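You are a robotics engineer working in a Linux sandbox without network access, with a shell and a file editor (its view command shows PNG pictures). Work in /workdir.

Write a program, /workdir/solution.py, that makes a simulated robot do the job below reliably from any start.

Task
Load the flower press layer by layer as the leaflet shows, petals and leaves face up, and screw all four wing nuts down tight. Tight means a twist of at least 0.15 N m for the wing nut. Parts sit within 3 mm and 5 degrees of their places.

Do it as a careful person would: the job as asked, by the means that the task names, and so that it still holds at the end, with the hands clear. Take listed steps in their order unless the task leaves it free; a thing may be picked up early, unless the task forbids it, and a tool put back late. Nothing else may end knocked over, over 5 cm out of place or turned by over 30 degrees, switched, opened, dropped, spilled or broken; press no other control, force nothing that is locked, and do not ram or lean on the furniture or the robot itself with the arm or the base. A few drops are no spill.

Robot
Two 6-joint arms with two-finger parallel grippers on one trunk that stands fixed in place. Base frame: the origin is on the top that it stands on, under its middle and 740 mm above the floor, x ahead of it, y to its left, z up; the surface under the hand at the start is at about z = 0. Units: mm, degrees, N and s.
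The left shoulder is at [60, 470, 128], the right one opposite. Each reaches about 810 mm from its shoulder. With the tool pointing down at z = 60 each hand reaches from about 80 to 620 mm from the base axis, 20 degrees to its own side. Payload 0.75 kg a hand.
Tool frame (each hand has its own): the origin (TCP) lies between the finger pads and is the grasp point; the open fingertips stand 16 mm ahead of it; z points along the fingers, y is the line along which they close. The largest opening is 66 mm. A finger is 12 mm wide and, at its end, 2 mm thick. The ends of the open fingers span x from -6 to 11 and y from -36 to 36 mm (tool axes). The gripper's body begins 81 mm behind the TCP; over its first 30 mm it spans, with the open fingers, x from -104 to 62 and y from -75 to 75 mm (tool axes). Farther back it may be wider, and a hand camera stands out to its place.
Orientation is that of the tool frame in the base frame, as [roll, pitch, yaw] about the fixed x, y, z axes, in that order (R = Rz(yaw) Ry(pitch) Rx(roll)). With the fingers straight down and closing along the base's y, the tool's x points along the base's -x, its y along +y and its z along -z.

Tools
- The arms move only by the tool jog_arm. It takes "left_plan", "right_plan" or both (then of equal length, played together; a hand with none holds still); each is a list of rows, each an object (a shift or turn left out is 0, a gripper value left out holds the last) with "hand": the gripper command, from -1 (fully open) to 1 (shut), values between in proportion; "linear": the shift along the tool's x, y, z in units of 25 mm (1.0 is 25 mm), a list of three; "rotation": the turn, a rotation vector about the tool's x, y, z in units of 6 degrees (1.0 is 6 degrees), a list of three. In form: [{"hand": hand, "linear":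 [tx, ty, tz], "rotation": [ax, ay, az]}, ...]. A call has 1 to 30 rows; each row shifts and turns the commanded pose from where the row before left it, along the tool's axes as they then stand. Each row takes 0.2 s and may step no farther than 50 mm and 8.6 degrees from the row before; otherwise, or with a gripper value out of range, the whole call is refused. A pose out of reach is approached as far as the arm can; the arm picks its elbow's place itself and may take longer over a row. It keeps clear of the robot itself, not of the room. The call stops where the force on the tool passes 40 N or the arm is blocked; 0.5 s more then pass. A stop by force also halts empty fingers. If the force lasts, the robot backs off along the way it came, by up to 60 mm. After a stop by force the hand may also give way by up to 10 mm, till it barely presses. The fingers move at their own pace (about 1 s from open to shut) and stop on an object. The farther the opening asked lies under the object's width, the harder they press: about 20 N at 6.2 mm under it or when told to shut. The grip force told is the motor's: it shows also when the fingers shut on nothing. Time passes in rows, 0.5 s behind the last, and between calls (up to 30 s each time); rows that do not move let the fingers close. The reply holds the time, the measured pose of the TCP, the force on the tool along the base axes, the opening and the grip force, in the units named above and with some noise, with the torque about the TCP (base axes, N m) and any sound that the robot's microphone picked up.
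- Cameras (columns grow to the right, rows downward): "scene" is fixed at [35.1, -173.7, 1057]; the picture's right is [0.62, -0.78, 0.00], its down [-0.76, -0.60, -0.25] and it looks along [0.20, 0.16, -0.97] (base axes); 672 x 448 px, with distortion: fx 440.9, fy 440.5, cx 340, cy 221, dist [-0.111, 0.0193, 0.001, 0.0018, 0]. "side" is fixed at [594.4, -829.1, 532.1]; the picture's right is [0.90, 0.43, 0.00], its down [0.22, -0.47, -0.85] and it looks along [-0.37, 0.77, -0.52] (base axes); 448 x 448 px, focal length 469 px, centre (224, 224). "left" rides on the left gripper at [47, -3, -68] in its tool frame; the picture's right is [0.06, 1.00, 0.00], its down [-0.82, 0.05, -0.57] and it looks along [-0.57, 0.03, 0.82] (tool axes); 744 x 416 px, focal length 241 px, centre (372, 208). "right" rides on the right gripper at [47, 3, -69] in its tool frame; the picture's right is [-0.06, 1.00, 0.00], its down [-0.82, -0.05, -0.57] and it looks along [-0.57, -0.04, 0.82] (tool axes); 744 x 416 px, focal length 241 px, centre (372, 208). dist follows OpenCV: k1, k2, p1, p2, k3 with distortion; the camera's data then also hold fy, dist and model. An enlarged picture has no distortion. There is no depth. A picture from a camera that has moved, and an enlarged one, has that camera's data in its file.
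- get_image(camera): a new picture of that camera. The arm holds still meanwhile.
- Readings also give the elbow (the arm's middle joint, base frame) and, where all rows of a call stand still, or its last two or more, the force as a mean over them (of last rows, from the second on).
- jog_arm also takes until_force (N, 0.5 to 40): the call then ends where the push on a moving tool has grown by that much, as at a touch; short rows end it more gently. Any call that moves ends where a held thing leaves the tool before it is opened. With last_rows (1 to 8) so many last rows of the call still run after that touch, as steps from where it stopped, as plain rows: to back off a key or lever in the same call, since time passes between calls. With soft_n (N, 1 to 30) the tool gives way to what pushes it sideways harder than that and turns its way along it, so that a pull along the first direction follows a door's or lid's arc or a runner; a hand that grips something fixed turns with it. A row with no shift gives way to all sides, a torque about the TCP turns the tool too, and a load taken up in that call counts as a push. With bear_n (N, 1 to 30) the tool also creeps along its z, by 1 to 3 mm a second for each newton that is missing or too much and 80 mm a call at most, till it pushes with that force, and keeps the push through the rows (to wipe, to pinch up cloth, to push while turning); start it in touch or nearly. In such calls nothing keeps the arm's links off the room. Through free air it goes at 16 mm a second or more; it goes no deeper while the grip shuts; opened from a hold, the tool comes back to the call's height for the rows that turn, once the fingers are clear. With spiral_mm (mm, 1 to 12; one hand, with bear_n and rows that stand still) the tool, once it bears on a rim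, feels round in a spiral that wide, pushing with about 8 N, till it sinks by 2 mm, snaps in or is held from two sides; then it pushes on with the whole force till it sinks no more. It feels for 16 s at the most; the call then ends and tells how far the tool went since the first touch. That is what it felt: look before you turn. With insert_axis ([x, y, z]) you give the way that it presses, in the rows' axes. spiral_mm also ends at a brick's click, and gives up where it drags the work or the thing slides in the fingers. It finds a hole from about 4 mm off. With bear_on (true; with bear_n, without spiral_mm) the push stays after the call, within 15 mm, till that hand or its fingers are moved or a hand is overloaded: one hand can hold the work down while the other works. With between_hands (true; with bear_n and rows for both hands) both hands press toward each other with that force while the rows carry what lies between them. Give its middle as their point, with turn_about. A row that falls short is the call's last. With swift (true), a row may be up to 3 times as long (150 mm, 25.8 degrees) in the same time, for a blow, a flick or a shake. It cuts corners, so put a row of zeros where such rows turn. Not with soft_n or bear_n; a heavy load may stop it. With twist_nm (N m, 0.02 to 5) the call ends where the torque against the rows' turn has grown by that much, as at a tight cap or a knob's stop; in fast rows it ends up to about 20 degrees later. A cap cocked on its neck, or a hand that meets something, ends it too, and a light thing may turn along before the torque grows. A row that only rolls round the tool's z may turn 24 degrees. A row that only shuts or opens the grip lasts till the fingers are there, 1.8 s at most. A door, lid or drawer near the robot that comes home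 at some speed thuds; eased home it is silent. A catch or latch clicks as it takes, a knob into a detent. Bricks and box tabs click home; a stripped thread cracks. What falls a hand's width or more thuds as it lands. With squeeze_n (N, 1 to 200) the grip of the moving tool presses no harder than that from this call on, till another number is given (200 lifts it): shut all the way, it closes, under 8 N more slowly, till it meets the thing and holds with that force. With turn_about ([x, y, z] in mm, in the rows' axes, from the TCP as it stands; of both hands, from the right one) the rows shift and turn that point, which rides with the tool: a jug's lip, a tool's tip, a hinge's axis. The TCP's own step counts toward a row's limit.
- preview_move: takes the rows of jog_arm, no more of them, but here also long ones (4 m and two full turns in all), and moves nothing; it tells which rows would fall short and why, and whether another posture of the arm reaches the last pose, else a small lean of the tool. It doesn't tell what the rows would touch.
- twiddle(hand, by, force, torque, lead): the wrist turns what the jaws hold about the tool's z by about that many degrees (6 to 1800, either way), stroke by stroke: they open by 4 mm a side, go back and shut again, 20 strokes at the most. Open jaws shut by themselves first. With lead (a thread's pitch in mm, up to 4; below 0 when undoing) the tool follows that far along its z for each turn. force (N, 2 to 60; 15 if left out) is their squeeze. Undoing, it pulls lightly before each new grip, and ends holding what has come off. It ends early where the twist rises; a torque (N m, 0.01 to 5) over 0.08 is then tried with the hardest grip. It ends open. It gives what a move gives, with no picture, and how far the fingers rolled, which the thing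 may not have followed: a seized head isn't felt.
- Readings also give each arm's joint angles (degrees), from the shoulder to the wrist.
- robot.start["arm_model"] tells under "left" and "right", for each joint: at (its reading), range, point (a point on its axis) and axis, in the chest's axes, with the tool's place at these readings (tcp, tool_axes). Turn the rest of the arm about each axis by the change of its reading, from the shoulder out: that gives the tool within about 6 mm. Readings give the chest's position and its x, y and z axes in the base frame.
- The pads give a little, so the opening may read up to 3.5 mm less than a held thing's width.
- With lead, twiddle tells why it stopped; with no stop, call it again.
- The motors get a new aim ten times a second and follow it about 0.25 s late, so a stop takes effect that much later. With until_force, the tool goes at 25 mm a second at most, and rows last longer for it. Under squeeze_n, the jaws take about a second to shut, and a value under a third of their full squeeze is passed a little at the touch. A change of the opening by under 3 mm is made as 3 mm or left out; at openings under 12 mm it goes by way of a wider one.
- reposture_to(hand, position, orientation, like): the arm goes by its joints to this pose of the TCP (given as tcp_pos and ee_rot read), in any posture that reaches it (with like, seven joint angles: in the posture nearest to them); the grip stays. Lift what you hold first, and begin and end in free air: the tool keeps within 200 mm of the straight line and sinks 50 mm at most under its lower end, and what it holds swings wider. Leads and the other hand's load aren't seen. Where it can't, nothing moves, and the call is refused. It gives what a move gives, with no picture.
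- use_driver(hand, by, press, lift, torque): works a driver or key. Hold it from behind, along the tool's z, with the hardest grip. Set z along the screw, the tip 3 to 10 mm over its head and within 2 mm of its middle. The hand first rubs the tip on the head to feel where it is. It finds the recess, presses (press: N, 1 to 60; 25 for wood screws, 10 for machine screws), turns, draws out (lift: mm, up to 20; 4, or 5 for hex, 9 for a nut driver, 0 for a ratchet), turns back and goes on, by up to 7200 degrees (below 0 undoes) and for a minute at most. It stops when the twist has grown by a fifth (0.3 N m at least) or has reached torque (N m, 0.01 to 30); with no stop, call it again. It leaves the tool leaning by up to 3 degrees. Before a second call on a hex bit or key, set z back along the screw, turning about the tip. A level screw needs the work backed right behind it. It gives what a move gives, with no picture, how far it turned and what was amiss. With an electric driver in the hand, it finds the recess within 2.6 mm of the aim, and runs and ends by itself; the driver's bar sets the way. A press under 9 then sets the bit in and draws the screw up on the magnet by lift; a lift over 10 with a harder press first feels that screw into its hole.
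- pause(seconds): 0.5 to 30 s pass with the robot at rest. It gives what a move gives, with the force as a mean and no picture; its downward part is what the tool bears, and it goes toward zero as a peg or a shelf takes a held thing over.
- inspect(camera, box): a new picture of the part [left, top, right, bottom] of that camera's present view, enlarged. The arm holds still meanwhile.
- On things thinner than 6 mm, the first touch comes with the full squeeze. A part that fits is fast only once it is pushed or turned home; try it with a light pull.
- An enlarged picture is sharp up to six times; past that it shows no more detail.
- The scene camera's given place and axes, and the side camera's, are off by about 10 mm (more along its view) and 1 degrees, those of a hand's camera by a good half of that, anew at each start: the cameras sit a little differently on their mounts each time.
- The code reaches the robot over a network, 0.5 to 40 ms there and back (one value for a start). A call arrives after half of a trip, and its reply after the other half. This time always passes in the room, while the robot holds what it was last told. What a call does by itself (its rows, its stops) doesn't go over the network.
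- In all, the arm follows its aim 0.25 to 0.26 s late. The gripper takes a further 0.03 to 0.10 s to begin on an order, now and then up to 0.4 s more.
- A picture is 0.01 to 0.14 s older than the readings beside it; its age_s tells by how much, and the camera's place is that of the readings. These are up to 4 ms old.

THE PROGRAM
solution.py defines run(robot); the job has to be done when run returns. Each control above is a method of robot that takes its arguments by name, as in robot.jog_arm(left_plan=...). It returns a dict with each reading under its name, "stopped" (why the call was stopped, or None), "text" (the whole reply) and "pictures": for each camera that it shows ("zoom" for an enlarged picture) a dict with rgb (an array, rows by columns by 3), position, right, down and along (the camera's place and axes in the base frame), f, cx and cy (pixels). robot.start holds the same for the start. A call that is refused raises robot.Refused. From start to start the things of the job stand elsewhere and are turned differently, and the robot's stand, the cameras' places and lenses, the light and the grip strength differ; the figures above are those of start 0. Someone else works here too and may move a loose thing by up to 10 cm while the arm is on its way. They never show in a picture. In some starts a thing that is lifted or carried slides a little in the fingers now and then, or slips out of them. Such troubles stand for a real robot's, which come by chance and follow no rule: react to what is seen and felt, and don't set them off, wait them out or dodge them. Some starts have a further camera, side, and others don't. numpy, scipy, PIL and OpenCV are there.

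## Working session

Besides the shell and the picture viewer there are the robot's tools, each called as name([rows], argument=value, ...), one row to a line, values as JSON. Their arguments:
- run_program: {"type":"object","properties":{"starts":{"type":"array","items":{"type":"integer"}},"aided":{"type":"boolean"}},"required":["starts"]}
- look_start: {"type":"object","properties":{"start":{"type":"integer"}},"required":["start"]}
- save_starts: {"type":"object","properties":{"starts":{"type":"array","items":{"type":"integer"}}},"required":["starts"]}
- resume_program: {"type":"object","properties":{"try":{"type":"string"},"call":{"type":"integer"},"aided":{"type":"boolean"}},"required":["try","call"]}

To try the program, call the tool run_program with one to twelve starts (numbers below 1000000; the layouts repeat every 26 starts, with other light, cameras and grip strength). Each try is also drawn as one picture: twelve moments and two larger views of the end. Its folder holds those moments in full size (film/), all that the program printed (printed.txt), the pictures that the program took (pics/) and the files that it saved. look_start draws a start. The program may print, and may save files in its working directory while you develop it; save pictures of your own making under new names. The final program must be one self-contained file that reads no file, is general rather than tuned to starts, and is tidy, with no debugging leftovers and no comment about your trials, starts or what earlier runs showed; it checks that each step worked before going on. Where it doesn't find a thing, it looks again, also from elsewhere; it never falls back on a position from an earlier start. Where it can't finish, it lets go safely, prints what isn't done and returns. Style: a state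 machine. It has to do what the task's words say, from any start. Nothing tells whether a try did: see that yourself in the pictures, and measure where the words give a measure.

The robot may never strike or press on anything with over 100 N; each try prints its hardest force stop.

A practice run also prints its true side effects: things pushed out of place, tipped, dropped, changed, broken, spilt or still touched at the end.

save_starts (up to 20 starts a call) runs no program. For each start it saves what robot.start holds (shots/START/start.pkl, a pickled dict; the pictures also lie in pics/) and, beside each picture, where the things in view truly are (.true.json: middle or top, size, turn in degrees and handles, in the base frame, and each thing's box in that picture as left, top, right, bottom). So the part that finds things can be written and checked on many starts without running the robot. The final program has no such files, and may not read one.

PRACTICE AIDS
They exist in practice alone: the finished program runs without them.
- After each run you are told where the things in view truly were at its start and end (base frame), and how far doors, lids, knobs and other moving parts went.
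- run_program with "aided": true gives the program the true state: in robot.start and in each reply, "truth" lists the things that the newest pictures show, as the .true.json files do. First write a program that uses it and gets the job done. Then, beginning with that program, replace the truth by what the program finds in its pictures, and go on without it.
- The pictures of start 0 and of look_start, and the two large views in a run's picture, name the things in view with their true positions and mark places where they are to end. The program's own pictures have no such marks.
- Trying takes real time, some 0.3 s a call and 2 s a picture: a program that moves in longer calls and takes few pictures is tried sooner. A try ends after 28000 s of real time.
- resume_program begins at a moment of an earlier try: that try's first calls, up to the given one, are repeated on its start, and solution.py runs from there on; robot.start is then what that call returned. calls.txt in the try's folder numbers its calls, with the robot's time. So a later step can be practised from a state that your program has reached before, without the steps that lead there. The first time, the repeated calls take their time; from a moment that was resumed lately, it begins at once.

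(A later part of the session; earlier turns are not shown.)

```bash
cd /workdir; sed -n 1,400p src/h_job.py
```

```text
# ---------------------------------------------------------------------------
# The job
# ---------------------------------------------------------------------------
SURE = 0.6
PARKING = {"left": shift(335, 470, 260) @ pointing_down(0), "right": shift(290, -520, 260) @ pointing_down(0)}
LOOKOUTS = {"left": [(160, 120), (290, 120), (420, 120), (420, 340), (480, 470), (290, 370), (190, 320)],
            "right": [(280, -170), (250, 50), (440, 20), (450, -170), (450, -400), (280, -400), (110, -330), (110, -130)]}
FREE_FIELD = (186, 0, 558, 208)
WRIST_ROLL = np.array([0, 0, 0, 0, 0, 1.0])
TIGHT = 0.35  # N m; well over what is asked, since the reading includes the wrist's friction
SLIP = 40  # degrees that the fingers slip on a tight nut before they meet its wings


class State(enum.Enum):
    PREPARE = enum.auto()
    CHOOSE = enum.auto()
    FIND_PRESS = enum.auto()
    CALIBRATE = enum.auto()
    SURVEY = enum.auto()
    MOVE_PRESS = enum.auto()
    MAKE_ROOM = enum.auto()
    SIGHT_PRESS = enum.auto()
    LAY_LAYER = enum.auto()
    FETCH_PART = enum.auto()
    CHECK_STUD = enum.auto()
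    SET_COLLAR = enum.auto()
    START_NUT = enum.auto()
    RUN_DOWN = enum.auto()
    TIGHTEN = enum.auto()
    RECOVER = enum.auto()
    FINISH = enum.auto()
    DONE = enum.auto()


class Job:
    """A state machine. Each state is the method of its name and returns the next
    state; a step that does not work raises Trouble, which leads to RECOVER."""

    def __init__(self, robot):
        self.robot, self.room, self.press, self.parts = robot, Room(), Press(), []
        self.left, self.right = Arm(robot, "left", self.room), Arm(robot, "right", self.room)
        self.arm = self.right
        self.calibration = Calibration([self.left.body, self.right.body])
        self.calibrated, self.surveyed, self.mat = set(), set(), {}
        self.press_found, self.sighted_by, self.stud_checked = False, None, True
        self.drags_left, self.choices, self.troubles = 10, Counter(), Counter()
        self.tight = set()
        self.attempts, self.lost_at = [], None
        self.state = State.PREPARE

    def run(self):
        while self.state is not State.DONE:
            try:
                self.state = getattr(self, self.state.name.lower())()
            except (Trouble, self.robot.Refused) as trouble:
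                print(f"{self.state.name}: {trouble}")
                self.troubles[self.press.progress] += 1
                self.state = State.DONE if self.state is State.FINISH else State.RECOVER

    @property
    def setbacks(self):
        """How many troubles there have been with the present step."""
        return self.troubles[self.press.progress]

    # -- The states ---------------------------------------------------------

    def prepare(self):
        """Parks the arms, and finds from the fingers how each camera sits."""
        for arm in (self.right, self.left):
            arm.opening = 40
            arm.travel(PARKING[arm.side])
            shot = arm.shoot(box=(272, 104, 472, 216))
            shot.clear[3:-3, 3:-3] = 1
            fit = Fit(shot, fingers(arm.gap), arm.tool, 10, 0, (8, 8, 0.6, 0.6))
            fit = Fit(shot, fingers(arm.gap), fit.pose, 2, 0, (8, 8, 0.6, 0.6))
            if fit.score > 0.7:
                self.calibration.add(arm.body, fit, False)
            arm.grip(OPEN)
        return State.CHOOSE

    def choose(self):
        """Takes the first thing that is still to be done."""
        press = self.press
        self.mind()
        self.choices[press.progress] += 1
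        if self.choices[press.progress] > 70:
            return State.FINISH
        if not self.press_found:
            return State.FIND_PRESS
        sheets_left = press.wanted in SHEETS
        misplaced = self.drags_left and not press.collars and awkwardness(press.pose, sheets_left) > (
            25 if press.layers else 8)
        with_left = sheets_left and (press.pose[1, 3] > 0 or not misplaced)
        for arm in [self.right] + [self.left] * bool(with_left):
            if arm not in self.surveyed:
                self.use(arm)
                return State.SURVEY if arm in self.calibrated else State.CALIBRATE
        hemmed_in = [] if misplaced or press.collars else self.hemmed_in()
        if any(self.can_grip(part) for part in hemmed_in):
            return State.MAKE_ROOM
        if misplaced or (hemmed_in and self.drags_left):
            return State.MOVE_PRESS
        self.use(self.left if sheets_left else self.right)
        if press.wanted in LEAFLET:
            return State.LAY_LAYER if self.sighted_by is self.arm else State.SIGHT_PRESS
        if press.loose:
            return State.RUN_DOWN
        if press.wanted:
            if not self.stud_checked:
                return State.CHECK_STUD
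            part = self.next_part()
            if part.lies or tilt_of(self.choose_grip(part)) < 179:
                return State.FETCH_PART
            return State.SET_COLLAR if part.kind is COLLAR else State.START_NUT
        return State.TIGHTEN if len(self.tight) < 4 else State.FINISH

    def find_press(self):
        """Looks for the press where it was last, and then all over the table."""
        press = self.press
        places = [] if press.pose is None else [(self.arm, press.pose[:2, 3])]
        for arm, place in places + [(self.right, place) for place in self.lookouts("right")]:
            self.use(arm)
            rough = arm not in self.calibrated
            guesses = hunt(self.overlook(place), PLANK, press.top - 7, 7, True, 3)
            if press.pose is not None:
                guesses = [guess @ turn(2, 180 * (abs(wrap(yaw_of(guess) - yaw_of(press.pose))) > 90))
                           for guess in guesses]
            for guess in guesses:
                shot = arm.shoot_at(press.shape, guess, 30)
                fit = fit_wood(shot, press.shape, guess, [0, 1] if press.collars else range(2, 6), rough)
                if press.wanted is BOARD:
                    closed = fit_wood(shot, Press(LEAFLET).shape, guess, [6, 7], rough)
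                    if closed.score > max(0.72, fit.score):
                        fit = closed
                        press.layers.append(BOARD)
                if fit.score > 0.72 and (press.layers or fit.score > fit_wood(shot, BOARD.shape, guess, [1], rough).score):
                    press.pose = level(*fit.pose[:2, 3], 0, yaw_of(fit.pose))
                    if not press.layers:
                        self.calibration.new_place(press.pose)
                        self.calibration.add(arm.body, fit, True)
                        press.pose = self.calibration.places[-1]
                    self.press_found, self.sighted_by = True, None
                    return State.CHOOSE
        raise Trouble("the press is not to be seen")

    def calibrate(self):
        """Looks at the bare base from the postures that tell most about the arm's errors.
        That also corrects the other arm, so what it has surveyed is out of date."""
        arm, calibration = self.arm, self.calibration
        views = []
        for yaw, lean, distance in itertools.product(range(-180, 180, 30), (-10, 5, 20, 35), (230, 320, 420)):
            tool = arm.viewpoint(carry(self.press.pose, [0, 0, 30]), yaw, lean, distance)
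            if tool[2, 3] > 130 and arm.effort(tool) < 22 and not self.room.intrusion(carry(tool, HAND_POINTS), 30):
                views.append((tool, distance))
        misses = 0
        while calibration.count(arm.body) < 8:
            views = [view for view in views if arm.solve(view[0]) is not None]
            if misses > 2 or not views:
                raise Trouble("the views of the base do not agree")
            count, base = calibration.count(arm.body), calibration.places[-1]
            gains = [calibration.gain(arm.body, arm.body.joints(tool), distance) if count > 1
                     else -abs(distance - 320) - abs(arm.body.joints(tool)[[3, 5]]).sum() for tool, distance in views]
            arm.travel(views.pop(np.argmax(gains))[0])
            shot = arm.shoot_at(BASE, base, 12 if count > 2 else 40)
            if count > 2:
                fit = Fit(shot, BASE, base, 6, 2, (6, 4, 1.5, 2))
            else:
                fit = fit_wood(shot, BASE, Fit(shot, BASE, base, 30, 8, (20, 10, 4, 8), warm=True).pose, range(2, 6), True)
            if fit.score > 0.72:
                calibration.add(arm.body, fit, True)
            misses += calibration.count(arm.body) <= count
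        self.press.pose = calibration.places[-1]
        self.calibrated.add(arm)
        self.surveyed.clear()
        self.room.forget()
        return State.CHOOSE

    def survey(self):
        """Finds the parts on this arm's side, and where the table is free."""
        arm = self.arm
        others = [part for part in self.parts if (part.kind in SHEETS) == (arm is self.right)]
        shots, found = [], []
        for place in self.lookouts(arm.side):
            shots.append(self.overlook(place))
            if arm is self.left:
                self.find_sheets(shots[-1], found)
            else:
                self.find_board(shots[-1], found)
                self.find_small_parts(shots[-1], found)
        self.parts = others + found
        for shot in shots:
            self.room.carve(shot, [self.press] + [part for part in self.parts if part.on_table])
        self.room.build()
        self.surveyed.add(arm)
        return State.CHOOSE

    def move_press(self):
        """Pulls the press by a stud toward where the arms work well, after clearing its way."""
        press = self.press
        arms = [arm for arm in (self.right, self.left) if arm in self.calibrated]
        parts = [part for part in self.parts if part.on_table]
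        stuck = [part for part in parts if part.kind in SHEETS or not self.can_grip(part)]
        self.mind()
        try:
            pulls, blocking = plan_drag(press, arms, parts, stuck, press.wanted in SHEETS)
        except Trouble:
            self.drags_left = 0
            return State.CHOOSE
        if blocking:
            self.use(self.right)
            self.set_aside(blocking[0], [pose for pull in pulls for pose in pull.path])
            return State.CHOOSE
        pull, arm = pulls[0], pulls[0].arm
        self.use(arm)
        self.drags_left -= 1

        def on_stud(height):
            return shift(*press.stud(pull.number)[:2, 3], height) @ pull.grip

        arm.opening = 26
        arm.travel(on_stud(STUD_TOP - press.top + 20))
        for slack in (8, 2, 2):
            self.sight(slack)
            if slack > 2 or apart(arm.tool, on_stud(0)) > 1.2:
                arm.settle(on_stud(STUD_TOP - press.top), 0.8)
        self.go_down(on_stud(0))
        arm.grip(0, squeeze_n=200)
        if arm.gap < 3:
            raise Trouble("the fingers missed the stud")
        self.press_found, held = False, arm.tool
        way = pull.end - pull.start
        for share in np.r_[np.linspace(0, 1, 2 + int(pull.length / 25))[1:], 1, 1]:
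            trailing = arm.goal[:3, 3] - arm.tool[:3, 3]
            if np.linalg.norm(trailing) > 35 or arm.send(arm.line(shift(*(way * share + 0.8 * trailing)) @ held, 12)):
                break
        press.pose = Pull(press.pose, pull.number, shift(*(arm.tool - held)[:2, 3]) @ press.pose).path[-1]
        arm.play([arm.joints - arm.lag] * 2)
        arm.grip(26)
        arm.rise(130)
        return State.CHOOSE

    def make_room(self):
        """Takes a part away from beside the press while the hand still gets at it."""
        self.use(self.right)
        self.set_aside(next(part for part in self.hemmed_in() if self.can_grip(part)), [self.press.pose])
        return State.CHOOSE

    def sight_press(self):
        """Measures the press from the posture in which the next layer will be laid,
        and counts that layer if it is there already."""
        arm, press, kind = self.arm, self.press, self.press.wanted
        arm.opening = kind.opening
        arm.travel(self.seat(layer_grip(kind)) @ shift(z=STUD_TOP + 28) @ layer_grip(kind))
        bottom = press.top
        fit = self.spot(kind.shape, press.pose @ shift(z=bottom), 5, (2, 1.5, 1, 2), 2)
        if fit.score > SURE and (fit.share([1]) > 0.4 if kind is BOARD else kind_of_sheet(fit, self.mat[arm]) is kind):
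            press.layers.append(kind)
        self.sight(5)
        place = press.pose @ shift(z=bottom)
        if press.top > bottom and np.linalg.norm(to_twist(inverse(place) @ fit.pose)[:3]) > 3.5:
            press.layers.pop()
        if press.top > bottom:
            self.parts = [part for part in self.parts if apart(part.pose, place) > 20]
        elif any(apart(part.pose, place) < 5 for part in self.parts):
            raise Trouble(f"the {kind.name} does not lie in its place")
        self.sighted_by = arm if (press.wanted in SHEETS) == (kind in SHEETS) else None
        return State.CHOOSE

    def lay_layer(self):
        """Takes the next sheet or the board, and lets it down between or over the studs."""
        arm, press, kind = self.arm, self.press, self.press.wanted
        part = self.next_part()
        grip = self.choose_grip(part)
        seat, self.sighted_by = self.seat(grip), None
        self.pick(part, grip)
        over = seat @ shift(z=STUD_TOP + 30)
        if kind is not BOARD:
            arm.travel(easiest([(0, over @ shift(y=side) @ grip) for side in (-100, 100)],
                               lambda tool: arm.effort(tool) + apart(tool, arm.tool) / 50))
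            self.check_load()
            fit = self.spot(press.shape, press.pose, 5, (3, 2, 0.7, 2), 2)
            if fit.score < 0.45 or apart(fit.pose, press.pose) > 3.5:
                raise Trouble("the press is not where it was")
        arm.travel(over @ grip)
        for _ in range(3):
            self.line_up(seat @ shift(z=STUD_TOP + 8), grip)
            if self.thread(seat @ shift(z=STUD_TOP - 10)):
                break
            arm.rise(arm.tool[2, 3] + 25, 8)
        else:
            raise Trouble(f"the {kind.name} catches on the studs")
        jut = -carry(inverse(arm.hold), finger_points(arm.gap))[:, 2].min()
        self.go_down(seat @ shift(z=press.top + (-2 if kind is BOARD else 1.5 + max(0, jut))) @ inverse(arm.hold), 6)
        if kind is BOARD:
            tips = Shape([stud(place, press.top + BOARD.height) for place in STUDS], [], board_solids(press.top))
            shot = arm.shoot_at(tips, seat, 10)
            if best_fit(Fit(shot, tips, seat, slack, 0, (2, 2, 1, 1)) for slack in (0, 3)).score < 0.45:
                raise Trouble("the studs do not show through the board")
        self.let_go(seat @ shift(z=press.top))
        arm.lift_off()
        return State.SIGHT_PRESS

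    def fetch_part(self):
        """Brings the next collar or nut to where, and as, it can be taken from straight above."""
        self.set_aside(self.next_part(), [self.press.pose])
        return State.CHOOSE

    def check_stud(self):
        """Looks whether the collar or nut that was last in the hand is on its stud after all."""
        arm, foot = self.arm, self.press.stud(self.press.free_stud)
        arm.opening = OPEN
        tools = [(abs(wrap(yaw - 50 * self.setbacks)) / 10, shift(*foot[:2, 3]) @ pinch(STUD_TOP + 30, yaw, 0, 0))
                 for yaw in range(0, 360, 15)]
        arm.travel(easiest(tools, arm.effort))
        self.sight(10)
        self.count_part()
        self.stud_checked = True
        return State.CHOOSE

    def set_collar(self):
        """Lets a collar down over a stud."""
        arm, press = self.arm, self.press
        part, number = self.next_part(), press.free_stud
        self.pick(part, self.choose_grip(part))
        for _ in range(3):
            foot, tool = self.hold_over(number, 0)
            arm.lower(shift(z=press.top + 4 - STUD_TOP - 6) @ tool, 4)
            self.check_load()
            middle = carry(inverse(foot) @ arm.carried, UP * 4.5)
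            if apart(middle, UP) < 3 and middle[2] < STUD_TOP - 1:
                break
            arm.rise(arm.tool[2, 3] + 25, 8)
        else:
            raise Trouble("the collar catches on the stud")
        self.let_go(foot @ shift(z=press.top))
        self.parts.remove(part)
        arm.rise(110)
        if not self.count_part():
            raise Trouble("the collar is not on its stud")
        return State.CHOOSE

    def start_nut(self):
        """Sets an upright nut on a stud and turns it till the thread has taken it."""
        arm, press = self.arm, self.press
        part, number = self.next_part(), press.free_stud
        self.pick(part, self.choose_grip(part))
        for _ in range(3):
            foot, tool = self.hold_over(number, -130)
            self.go_down(shift(z=-10) @ tool, 3)
            self.roll(160, 12)
            place = foot @ shift(z=STUD_TOP - 2)
            fit = self.spot_nut(number)
            if fit.score > SURE and apart(fit.pose, place) < 2.5 and fit.pose[2, 3] < place[2, 3] + 2:
                break
            stopped = arm.send(arm.line(shift(z=30) @ arm.goal, 6))
            if stopped or not arm.holds:
                break
        else:
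            raise Trouble("the nut does not take the thread")
        press.add(number, place)
        self.parts.remove(part)
        self.let_go(place)
        return State.RUN_DOWN

    def run_down(self):
        """Spins a nut down, in half turns, till it is close over its collar."""
        arm = self.arm
        self.reach_nut(self.press.loose[0], 8)
        for stroke in range(9):
            if stroke:
                self.roll(-20, 22)
            arm.grip(0, squeeze_n=200)
            stopped = arm.gap > 15.5 or self.roll(160, 18 if stroke < 6 else 9, twist_nm=0.1)
            arm.grip(NUT.opening)
            if stopped:
                break
        self.press.loose.pop(0)
        arm.rise(125)
        return State.CHOOSE

    def tighten(self):
        """Gives a nut one slow stroke. The nuts take turns, crosswise, till none gives any more."""
        arm, press = self.arm, self.press
        number = next(iter(press.nuts))
        self.reach_nut(number, 4.5)
        arm.grip(0, squeeze_n=200)
        if not 9 < arm.gap < 15.5:
            raise Trouble("the fingers are not on the nut")
        first = arm.joints[5]
        while arm.aim[5] < 160 and arm.torque[2] < TIGHT:
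            self.roll(arm.aim[5] + (2 if arm.torque[2] > 0.2 else 5), 5)
        tight = arm.torque[2] >= TIGHT
        self.tight = self.tight | {number} if tight and arm.joints[5] - first < SLIP + 20 else set()
        if tight:
            press.nuts[number] = press.nuts.pop(number)
        self.roll(arm.joints[5] - 2, 5)
        arm.grip(NUT.opening)
        arm.rise(125)
```

```bash
cd /workdir; sed -n 401,900p src/h_job.py
```

```text
        return State.CHOOSE

    def recover(self):
        """Puts back what the hand holds, and has everything looked for anew."""
        if self.setbacks > 8:
            return State.FINISH
        if self.arm.load and not self.arm.holds:
            self.lost_at = self.arm.carried[:2, 3]
        self.press_found, self.stud_checked = False, self.press.wanted in LEAFLET
        self.surveyed.discard(self.arm)
        self.empty_hand()
        return State.CHOOSE

    def finish(self):
        press = self.press
        missing = [f"the {kind.name} is not laid" for kind in LEAFLET[len(press.layers):]]
        missing += [f"{4 - len(done)} {what}" for done, what in (
            (press.collars, "collars are not on"), (self.tight, "wing nuts are not tight")) if len(done) < 4]
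        print("Not done: " + "; ".join(missing) if missing else "The press is loaded and screwed down.")
        self.empty_hand()
        self.mind()
        self.arm.travel(PARKING[self.arm.side])
        return State.DONE

    # -- Looking ------------------------------------------------------------

    def use(self, arm):
        """Only one arm is over the work at a time."""
        if arm is not self.arm:
            self.arm.travel(PARKING[self.arm.side])
            self.arm = arm

    def mind(self, but=None, press=None):
        """Has the hand keep clear of the press and of all parts but one."""
        things = self.parts + [press or self.press] * (self.press.pose is not None)
        self.room.furnish([thing for thing in things if thing is not but])

    def lookouts(self, side):
        """The places to look at, first where a part was lost; they shift after each trouble."""
        places = [self.lost_at] * (self.lost_at is not None and side == self.arm.side) + LOOKOUTS[side]
        return places + carry(turn(2, 137 * self.setbacks), [50 * (self.setbacks > 1), 0, 0])[:2]

    def overlook(self, place):
        """A picture of the table around a place."""
        arm = self.arm
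        arm.opening = OPEN
        options = [(abs(lean - 4) + abs(yaw) / 4 + (400 - distance) / 5, (yaw, lean, distance))
                   for yaw in range(-90, 91, 15) for lean in range(-20, 41, 6) for distance in (400, 350)]

        def effort(view):
            tool = arm.viewpoint(np.r_[place, 0], *view)
            return 2 * arm.effort(tool) + self.room.intrusion(carry(tool, HAND_POINTS), 30)

        arm.travel(arm.viewpoint(np.r_[place, 0], *easiest(options, effort, 300)))
        return arm.shoot(box=FREE_FIELD)

    def find_sheets(self, shot, found):
        self.mat[self.arm] = colour_of_mat(shot)
        rests = [(RACK_TOP, 2, 0.7)] + [(0, 2, 0.7), (RACK_TOP / 2, 8, 10)] * (self.setbacks > 0)
        for z, play, tilt in rests:
            for guess in hunt(shot, SHEET, z + 3, 2.5, False, 12):
                if all(apart(guess, thing.pose) > 25 for thing in found + [self.press]):
                    fit = Fit(shot, CARD.shape, guess @ shift(z=z), 4, 4, (4, play, tilt, 4))
                    kind = fit.score > 0.75 and kind_of_sheet(fit, self.mat[self.arm])
                    if kind and shot.shows(carry(fit.view, kind.shape.corners)).mean() > 0.7:
                        found.append(Part(kind, fit.pose))

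    def find_board(self, shot, found):
        if BOARD not in self.press.layers + [part.kind for part in found]:
            for guess in hunt(shot, PLANK, 8, 5, True, 3):
                if apart(guess, self.press.pose) > 60:
                    fit = fit_wood(shot, BOARD.shape, guess, [1], False)
                    if fit.score > 0.72:
                        found.append(Part(BOARD, levelled(fit.pose)))
                        return

    def find_small_parts(self, shot, found):
        for kind, point in specks(shot, [self.press] + [part for part in found if part.kind is BOARD]):
            if all(apart(point, part.pose) > 20 for part in found):
                fit = fit_small_part(self.arm.shoot_at(NUT.shape, shift(*point), 15), kind, point)
                if fit.score > 0.5:
                    found.append(Part(kind, fit.pose))

    def spot(self, shape, pose, slack, doubt, slack_yaw):
        """Fits a thing near where it should be, in an enlarged picture."""
        arm = self.arm
        shot = arm.shoot_at(shape, pose, 8 + slack)
        if arm.load:
            shot.cover(arm.load.shape, arm.carried, 2)
        return best_fit((Fit(shot, shape, pose, slack * share, slack_yaw * share, doubt) for share in (1, 0.4, 0)), 0.8)

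    def sight(self, slack):
        """Measures anew where the press stands."""
        fit = self.spot(self.press.shape, self.press.pose, slack, (3, 2, 0.7, 3), slack / 2)
        if fit.score < 0.5:
            raise Trouble("the press is not where it was")
        self.press.pose = levelled(fit.pose, STUD_TOP)

    def spot_stud(self, number):
        """The pose of a stud's foot, from its tip near the place that the whole press has given."""
        press, foot = self.press, self.press.stud(number)
        floor = press.top + COLLAR.height * (number in press.collars)
        tip = Shape([stud((0, 0), floor - 3)], [(circle(2.05, 16), STUD_TOP)], [prism(circle(20), 0, floor)])
        fit = self.spot(tip, foot, 2, (1.5, 0.1, 0.1, 0.1), 0)
        return levelled(fit.pose, STUD_TOP) if fit.score > 0.5 and apart(fit.pose, foot) < 1.5 else foot

    def spot_nut(self, number):
        """Fits the nut on a stud, however it is turned. Till it is run down, it may sit aslant."""
        press, foot = self.press, self.press.stud(number)
        down = number in press.nuts and number not in press.loose
        heights = np.linspace(press.top + COLLAR.height + 0.5, STUD_TOP - 2, 3)[::1 if down else -1]
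        shot = self.arm.shoot_at(NUT.shape, foot @ shift(z=heights[1]), 10)
        return best_fit((Fit(shot, NUT.shape, foot @ level(0, 0, z, yaw), 3, 10, (2, 1, 0.5 if down else 5, 10))
                         for z in heights for yaw in range(0, 180, 20)), 0.85)

    def count_part(self):
        """Counts the collar or nut that goes on next if it is seen on its stud, and tells whether it is."""
        press, number = self.press, self.press.free_stud
        if press.wanted is COLLAR:
            place = press.stud(number) @ shift(z=press.top)
            fit = self.spot(COLLAR.shape, place, 3, (2, 2, 0.5, 0.1), 0)
        else:
            place = press.stud(number) @ shift(z=STUD_TOP - 2)
            fit = self.spot_nut(number)
        if fit.score < SURE or apart(fit.pose, place) > 3 or abs(fit.pose[2, 3] - place[2, 3]) > 4:
            return False
        press.add(number, levelled(fit.pose))
        return True

    def check_load(self):
        """Measures how the load sits in the fingers; returns how far it has shifted there."""
        arm, shape = self.arm, self.arm.load.shape
        shot = arm.shoot_at(shape, arm.carried, 14)
        pivot = arm.tool @ shift(4, 0, FINGERTIP - 4)
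        round_one = arm.load.kind is COLLAR
        fits = (Fit(shot, shape, pivot @ shift(x=slide) @ turn(1, pitch) @ inverse(pivot) @ arm.carried,
                    3, 0 if round_one else 3, (2, 2, 3, 0.1 if round_one else 3))
                for slide in (0, -6, 6) for pitch in (0, -8, 8, -16, 16, -26, 26))
        fit = next(fits)
        if fit.score < 0.8:
            fit = max(fit, best_fit(fits), key=lambda other: other.score + 0.15 * (other is fit))
        if fit.score < 0.5 or not arm.holds:
            raise Trouble(f"the {arm.load.kind.name} is not in the fingers as it should be")
        shifted = np.linalg.norm(carry(fit.pose, shape.corners) - carry(arm.carried, shape.corners), axis=1).max()
        arm.hold = inverse(arm.tool) @ fit.pose
        return shifted

    # -- Handling -----------------------------------------------------------

    def next_part(self):
        """The part to take next: one that was lost, else an upright one, and the nearest to the press."""
        parts = [part for part in self.parts if part.kind is self.press.wanted]
        if not parts:
            raise Trouble(f"no {self.press.wanted.name} is to be seen")
        if self.lost_at is not None:
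            return min(parts, key=lambda part: apart(part.pose, self.lost_at))
        return min(parts, key=lambda part: (sum(apart(tool, part.pose) < 30 for tool in self.attempts),
                                            part.lies, apart(part.pose, self.press.pose)))

    def seat(self, grip):
        """The press's pose, turned end for end if the arm lays a layer in this grip better so."""
        return easiest([(0, self.press.pose @ turn(2, flip)) for flip in (0, 180)], lambda seat: max(
            self.arm.effort(seat @ shift(z=z) @ grip, floor=STUD_TOP + 20)
            for z in (self.press.top + 2, STUD_TOP + 8)), 150)

    def choose_grip(self, part, press=None, limit=None):
        """The best grip on a part: the left hand's on a sheet, the right hand's on the rest."""
        arm = self.left if part.kind in SHEETS else self.right
        self.mind(part, press)
        floor = 0 if part.on_table else Room.CLUTTER

        def effort(grip):
            tool = part.frame @ grip
            failed = sum(apart(tool, other) < 20 and abs(tool - other)[:3, :3].max() < 0.15 for other in self.attempts)
            return arm.effort(tool, part.opening, floor) + 30 * failed

        return easiest(part.grips, effort, limit or 80 + 30 * self.setbacks, lambda grip: arm.permits(part.frame @ grip))

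    def can_grip(self, part, press=None):
        try:
            return self.choose_grip(part, press, 55) is not None
        except Trouble:
            return False

    def hemmed_in(self):
        """The parts from which the loaded press would keep the hand."""
        loaded = Press(LEAFLET, self.press.pose)
        return [part for part in self.parts if part.on_table and distance(part, [loaded.pose]) < 60
                and not self.can_grip(part, self.press if part.kind in SHEETS else loaded)]

    def go_down(self, tool, pace=9, exact=False):
        stopped = (self.arm.creep if exact else self.arm.lower)(tool, pace)
        if stopped:
            raise Trouble(stopped)

    def pick(self, part, grip):
        """Homes in on a part by sight, grips it and lifts it a little. The tool's pose
        is kept among the attempts till the part has been delivered."""
        arm, kind = self.arm, part.kind
        self.attempts.append(part.frame @ grip)
        hover = np.ptp(carry(part.pose, part.shape.corners)[:, 2]) - carry(grip, [4, 0, FINGERTIP])[2] + 11
        tilt, yaw = (4 if tilt_of(part.pose) > 2 else 1), (0 if kind is COLLAR and not part.lies else 1)
        arm.opening = part.opening
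        arm.travel(arm.over(shift(z=hover) @ part.frame @ grip, 42))
        for attempt in range(5):
            slack = 3 if attempt else 10
            fit = self.spot(part.shape, part.pose, slack, (slack / 2.5 + 1, 2, tilt, 0.1 + 4 * yaw), 0.7 * slack * yaw)
            if fit.score < SURE:
                raise Trouble(f"the {kind.name} is not where it was")
            part.pose = fit.pose
            miss = carry(inverse(arm.tool), (shift(z=hover) @ part.frame @ grip)[:3, 3])
            if attempt and abs(miss[1]) < 1.2 and np.linalg.norm(miss) < 3:
                break
            arm.settle(shift(z=hover) @ part.frame @ grip, 0.8)
        self.attempts[-1] = part.frame @ grip
        self.go_down(self.attempts[-1], 7, exact=True)
        arm.ease()
        arm.grip(0, squeeze_n=6 if part.lies else kind.squeeze)
        arm.load, arm.hold, arm.width = part, inverse(arm.tool) @ part.pose, arm.gap
        if not arm.holds:
            raise Trouble(f"the fingers missed the {kind.name}")
        arm.rise(arm.tool[2, 3] + 14, 8)
        if kind in SHEETS:
            arm.stand_off(130)
        self.check_load()
        self.lost_at = None

    def let_go(self, pose):
        """Opens the fingers on a part that should come to rest in a pose."""
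        arm, part = self.arm, self.arm.load
        arm.grip(min(part.opening, arm.gap + 14))
        part.pose, arm.load = pose, None
        self.attempts.pop()

    def set_aside(self, part, path):
        """Takes a part to a roomy spot off the press's path. A lying one is stood up there
        if the grip allows it; if not, it is laid so that the next grip will."""
        arm, kind = self.arm, part.kind
        grip = self.choose_grip(part)
        swing, then = 0, grip if kind is BOARD else upright_grip(kind, 0, 0)
        if part.lies and not part.droop and np.allclose(grip, tipping_grip(kind)):
            swing = 70
        elif part.lies:
            swing, then = part.droop, tipping_grip(kind)
        load = np.vstack([carry(inverse(part.frame @ grip) @ part.pose, part.shape.corners), finger_points(0)])
        put = grounded(turn(1, -swing) @ grip, load)
        frame = easiest(self.free_spots(part, path),
                        lambda frame: sum(arm.effort(frame @ way, part.opening) for way in (put, then)))
        self.pick(part, grip)
        arm.travel(shift(z=30) @ frame @ put)
        self.check_load()
        tool = grounded(frame @ put, np.vstack([carry(arm.hold, part.shape.corners), finger_points(arm.gap)]))
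        arm.settle(shift(z=15) @ tool, 2)
        self.go_down(tool, 6, exact=True)
        self.let_go(arm.carried)
        arm.play(arm.line(arm.goal @ shift(z=-25), 15))
        arm.opening = OPEN
        arm.play(arm.line(arm.goal @ shift(z=-35), 15))
        if kind is not BOARD:
            point = carry(part.pose, part.shape.corners).mean(0)
            shot = arm.shoot_at(NUT.shape, shift(*point), 35)
            near = [speck for seen, speck in specks(shot, []) if seen is kind and apart(speck, point) < 35]
            fit = best_fit((fit_small_part(shot, kind, place) for place in [point] + near), 0.75)
            if fit.score < SURE:
                raise Trouble(f"the {kind.name} has not stayed where it was put")
            part.pose = fit.pose

    def free_spots(self, part, path):
        """Places on the table for a part, each with a bias against the far ones."""
        room = 115 if part.kind is BOARD else 50
        others = [other for other in self.parts if other is not part]
        for reach, heading in itertools.product(range(260, 441, 30), range(-30, 80, 6)):
            spot = (shift(*SHOULDERS["right"][:2]) @ turn(2, heading) @ shift(reach))[:3, 3]
            if (self.room.at(self.room.space, spot) > room and all(apart(spot, pose) > room + 100 for pose in path)
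                    and all(apart(spot, other.pose) > room + (85 if other.kind is BOARD else 10) for other in others)):
                yield from ((apart(spot, part.pose) / 40, shift(*spot) @ turn(2, yaw)) for yaw in range(0, 360, 20))

    def hold_over(self, number, wrist):
        """Brings the collar or nut in the hand just over a stud's tip, by sight, with the wrist
        near an angle. Returns the poses of the stud's foot and of the tool."""
        arm, press = self.arm, self.press

        def over(foot, yaw, height):
            if tilt_of(pointing_down(0) @ arm.hold) > 12:
                raise Trouble(f"the {arm.load.kind.name} hangs aslant in the fingers")
            return foot @ level(0, 0, STUD_TOP + height, yaw) @ inverse(arm.hold)

        def effort(yaw):
            low = over(press.stud(number), yaw, -10)
            cost = arm.effort(low, arm.load.opening, STUD_TOP + 1)
            return cost if np.isinf(cost) else cost + abs(arm.need(low)[5] - wrist) / 8

        yaw = easiest([(0, yaw) for yaw in range(0, 360, 10)], effort)
        arm.travel(over(press.stud(number), yaw, 50))
        self.check_load()
        self.sight(10)
        arm.settle(over(press.stud(number), yaw, 32), 1)
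        self.sight(2)
        foot = self.spot_stud(number)
        self.check_load()
        arm.settle(over(foot, yaw, 6), 0.45)
        return foot, over(foot, yaw, 6)

    def empty_hand(self):
        """Puts a load back where it was taken, opens the fingers and rises."""
        arm = self.arm
        if arm.holds:
            origin = self.attempts[-1]
            arm.travel(shift(z=25) @ origin)
            arm.settle(shift(z=15) @ origin, 2)
            arm.lower(shift(z=1) @ origin, 5)
        arm.grip(arm.load.opening if arm.load else max(arm.opening, NUT.opening))
        arm.load = None
        arm.rise(140)

    def line_up(self, goal, grip):
        """Brings the layer in the hand to a pose, by sight."""
        arm = self.arm
        for attempt in range(5):
            self.check_load()
            if tilt_of(grip @ arm.hold) > 9:
                raise Trouble(f"the {arm.load.kind.name} hangs aslant in the fingers")
            corners = carry(inverse(goal) @ arm.carried, at_height(STUDS, 0))
            if attempt and np.linalg.norm(corners[:, :2] - STUDS, axis=1).max() < 0.9:
                return
            arm.settle(goal @ inverse(arm.hold), 0.5)

    def thread(self, goal):
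        """Lowers the load past the studs' tips; tells whether it went freely."""
        arm = self.arm
        stopped = arm.lower(goal @ inverse(arm.hold), 4)
        return self.check_load() < 3.5 and not stopped and arm.carried[2, 3] < goal[2, 3] + 4

    # -- Screwing -----------------------------------------------------------

    def reach_nut(self, number, height):
        """Brings the open fingers round a nut on its stud, their tips at a height over its collar."""
        arm, press = self.arm, self.press

        def around(above):
            nut = press.pose @ press.nuts[number]
            nut[2, 3] = press.pose[2, 3] + press.top + COLLAR.height
            return min((nut @ body_grip(flip, height + above) for flip in (0, 180)),
                       key=lambda tool: abs(70 + arm.body.joints(tool)[5]))

        arm.opening = NUT.opening
        arm.travel(around(50))
        self.sight(10)
        for attempt in range(4):
            fit = self.spot_nut(number)
            if fit.score < SURE or apart(fit.pose, press.stud(number)) > 4:
                if number in press.loose:
                    press.remove(number)
                raise Trouble("the nut is not to be seen on its stud")
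            press.nuts[number] = inverse(press.pose) @ levelled(fit.pose)
            if attempt and apart(arm.tool, around(0)) < 1:
                break
            if abs(arm.joints[5] - arm.need(around(25))[5]) > 15:
                self.roll(arm.need(around(25))[5], 22)
            arm.settle(around(25), 0.6)
        self.go_down(around(0), 6, exact=True)

    def roll(self, angle, step, **options):
        """Turns the wrist alone to an angle, by so many degrees a row. Returns why it stopped short, or None."""
        arm = self.arm
        way = angle - arm.aim[5]
        return arm.send(arm.aim + np.outer(np.linspace(0, way, 2 + int(abs(way) / step))[1:], WRIST_ROLL), **options)


def run(robot):
    Job(robot).run()
```

```bash
cd /workdir; ls -la runs/052_start4 | head -30; tail -30 runs/052_start4/printed.txt; tail -5 runs/052_start4/calls.txt; ls /tmp/bash_jobs.*/ | tail -3
```

```text
total 1120
drwxr-xr-x   4 agent agent   4096 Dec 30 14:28 .
drwxr-xr-x 107 agent agent   4096 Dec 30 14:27 ..
-rw-r--r--   1 agent agent   2475 Jan  1  1970 calls.txt
drwxr-xr-x   2 agent agent   4096 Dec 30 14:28 film
-rw-r--r--   1 agent agent 981950 Jan  1  1970 film.png
drwxr-xr-x   2 agent agent   4096 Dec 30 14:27 pics
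-rw-r--r--   1 agent agent  23551 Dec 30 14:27 prev.json
-rw-r--r--   1 agent agent   4716 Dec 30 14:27 printed.txt
-rw-r--r--   1 agent agent 108805 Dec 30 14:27 solution.py
{'stopped': None, 'text': "right hand would fall short: row 2 (row 2: the arm would meet the robot's body; short by 90.0 mm and 0.0 degrees; no clear posture reaches the last pose from here)", 'right hand would fall short': "row 2 (row 2: the arm would meet the robot's body; short by 90.0 mm and 0.0 degrees; no clear posture reaches the last pose from here)", 'truth': [{'name': 'press base', 'centre': [336.0, 77.0, 37.0], 'size': [152.0, 84.0, 73.0], 'yaw': 159.0, 'tilt': 0, 'foot_top_z': [0.0, 73.0]}, {'name': 'press card', 'centre': [256.0, 234.0, 18.0], 'size': [146.0, 60.0, 3.0], 'yaw': 1.0, 'tilt': 0, 'foot_top_z': [16.0, 19.0]}, {'name': 'blotter', 'centre': [427.0, 332.0, 17.0], 'size': [146.0, 60.0, 2.0], 'yaw': 1.0, 'tilt': 0, 'foot_top_z': [16.0, 18.0]}, {'name': 'press card', 'centre': [251.0, 324.0, 18.0], 'size': [146.0, 60.0, 3.0], 'yaw': 3.0, 'tilt': 0, 'foot_top_z': [16.0, 19.0]}, {'name': 'blotter', 'centre': [419.0, 512.0, 17.0], 'size': [146.0, 60.0, 2.0], 'yaw': 4.0, 'tilt': 0, 'foot_top_z': [16.0, 18.0]}, {'name': 'press card', 'centre': [247.0, 414.0, 18.0], 'size': [146.0, 60.0, 3.0], 'yaw': 4.0, 'tilt': 0, 'foot_top_z': [16.0, 19.0]}, {'name': 'blotter', 'centre': [431.0, 242.0, 17.0], 'size': [146.0, 60.0, 2.0], 'yaw': 4.0, 'tilt': 0, 'foot_top_z': [16.0, 18.0]}, {'name': 'press card', 'centre': [243.0, 504.0, 18.0], 'size': [146.0, 60.0, 3.0], 'yaw': 1.0, 'tilt': 0, 'foot_top_z': [16.0, 19.0]}, {'name': 'press pad', 'centre': [423.0, 422.0, 19.0], 'size': [146.0, 60.0, 5.0], 'yaw': 3.0, 'tilt': 0, 'foot_top_z': [16.0, 21.0]}, {'name': 'top board', 'centre': [448.0, -100.0,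 19.0], 'size': [150.0, 82.0, 38.0], 'yaw': 106.0, 'tilt': 0, 'foot_top_z': [0.0, 38.0]}, {'name': 'collar', 'centre': [162.0, 166.0, 5.0], 'size': [18.0, 18.0, 9.0], 'yaw': -81.0, 'tilt': 0, 'foot_top_z': [0.0, 9.0]}, {'name': 'collar', 'centre': [282.0, -87.0, 5.0], 'size': [18.0, 18.0, 9.0], 'yaw': 96.0, 'tilt': 0, 'foot_top_z': [0.0, 9.0]}, {'name': 'collar', 'centre': [87.0, -199.0, 5.0], 'size': [18.0, 18.0, 9.0], 'yaw': -6.0, 'tilt': 0, 'foot_top_z': [0.0, 9.0]}, {'name': 'collar', 'centre': [364.0, -218.0, 5.0], 'size': [18.0, 18.0, 9.0], 'yaw': -79.0, 'tilt': 0, 'foot_top_z': [0.0, 9.0]}, {'name': 'wing nut', 'centre': [73.0, -39.0, 7.0], 'size': [33.0, 14.0, 19.0], 'yaw': -145.0, 'tilt': 90, 'foot_top_z': [0.0, 14.0]}, {'name': 'wing nut', 'centre': [308.0, -129.0, 7.0], 'size': [33.0, 14.0, 19.0], 'yaw': 87.0, 'tilt': 90, 'foot_top_z': [0.0, 14.0]}]}
{'stopped': None, 'text': 'every row is in reach', 'every row is in reach': '', 'truth': [{'name': 'press base', 'centre': [336.0, 77.0, 37.0], 'size': [152.0, 84.0, 73.0], 'yaw': 159.0, 'tilt': 0, 'foot_top_z': [0.0, 73.0]}, {'name': 'press card', 'centre': [256.0, 234.0, 18.0], 'size': [146.0, 60.0, 3.0], 'yaw': 1.0, 'tilt': 0, 'foot_top_z': [16.0, 19.0]}, {'name': 'blotter', 'centre': [427.0, 332.0, 17.0], 'size': [146.0, 60.0, 2.0], 'yaw': 1.0, 'tilt': 0, 'foot_top_z': [16.0, 18.0]}, {'name': 'press card', 'centre': [251.0, 324.0, 18.0], 'size': [146.0, 60.0, 3.0], 'yaw': 3.0, 'tilt': 0, 'foot_top_z': [16.0, 19.0]}, {'name': 'blotter', 'centre': [419.0, 512.0, 17.0], 'size': [146.0, 60.0, 2.0], 'yaw': 4.0, 'tilt': 0, 'foot_top_z': [16.0, 18.0]}, {'name': 'press card', 'centre': [247.0, 414.0, 18.0], 'size': [146.0, 60.0, 3.0], 'yaw': 4.0, 'tilt': 0, 'foot_top_z': [16.0, 19.0]}, {'name': 'blotter', 'centre': [431.0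, 242.0, 17.0], 'size': [146.0, 60.0, 2.0], 'yaw': 4.0, 'tilt': 0, 'foot_top_z': [16.0, 18.0]}, {'name': 'press card', 'centre': [243.0, 504.0, 18.0], 'size': [146.0, 60.0, 3.0], 'yaw': 1.0, 'tilt': 0, 'foot_top_z': [16.0, 19.0]}, {'name': 'press pad', 'centre': [423.0, 422.0, 19.0], 'size': [146.0, 60.0, 5.0], 'yaw': 3.0, 'tilt': 0, 'foot_top_z': [16.0, 21.0]}, {'name': 'top board', 'centre': [448.0, -100.0, 19.0], 'size': [150.0, 82.0, 38.0], 'yaw': 106.0, 'tilt': 0, 'foot_top_z': [0.0, 38.0]}, {'name': 'collar', 'centre': [162.0, 166.0, 5.0], 'size': [18.0, 18.0, 9.0], 'yaw': -81.0, 'tilt': 0, 'foot_top_z': [0.0, 9.0]}, {'name': 'collar', 'centre': [282.0, -87.0, 5.0], 'size': [18.0, 18.0, 9.0], 'yaw': 96.0, 'tilt': 0, 'foot_top_z': [0.0, 9.0]}, {'name': 'collar', 'centre': [87.0, -199.0, 5.0], 'size': [18.0, 18.0, 9.0], 'yaw': -6.0, 'tilt': 0, 'foot_top_z': [0.0, 9.0]}, {'name': 'collar', 'centre': [364.0, -218.0, 5.0], 'size': [18.0, 18.0, 9.0], 'yaw': -79.0, 'tilt': 0, 'foot_top_z': [0.0, 9.0]}, {'name': 'wing nut', 'centre': [73.0, -39.0, 7.0], 'size': [33.0, 14.0, 19.0], 'yaw': -145.0, 'tilt': 90, 'foot_top_z': [0.0, 14.0]}, {'name': 'wing nut', 'centre': [308.0, -129.0, 7.0], 'size': [33.0, 14.0, 19.0], 'yaw': 87.0, 'tilt': 90, 'foot_top_z': [0.0, 14.0]}]}
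109 9.6 s preview_move
110 9.6 s preview_move
111 9.7 s preview_move
112 9.7 s preview_move
113 9.7 s preview_move
5195459e5246
```

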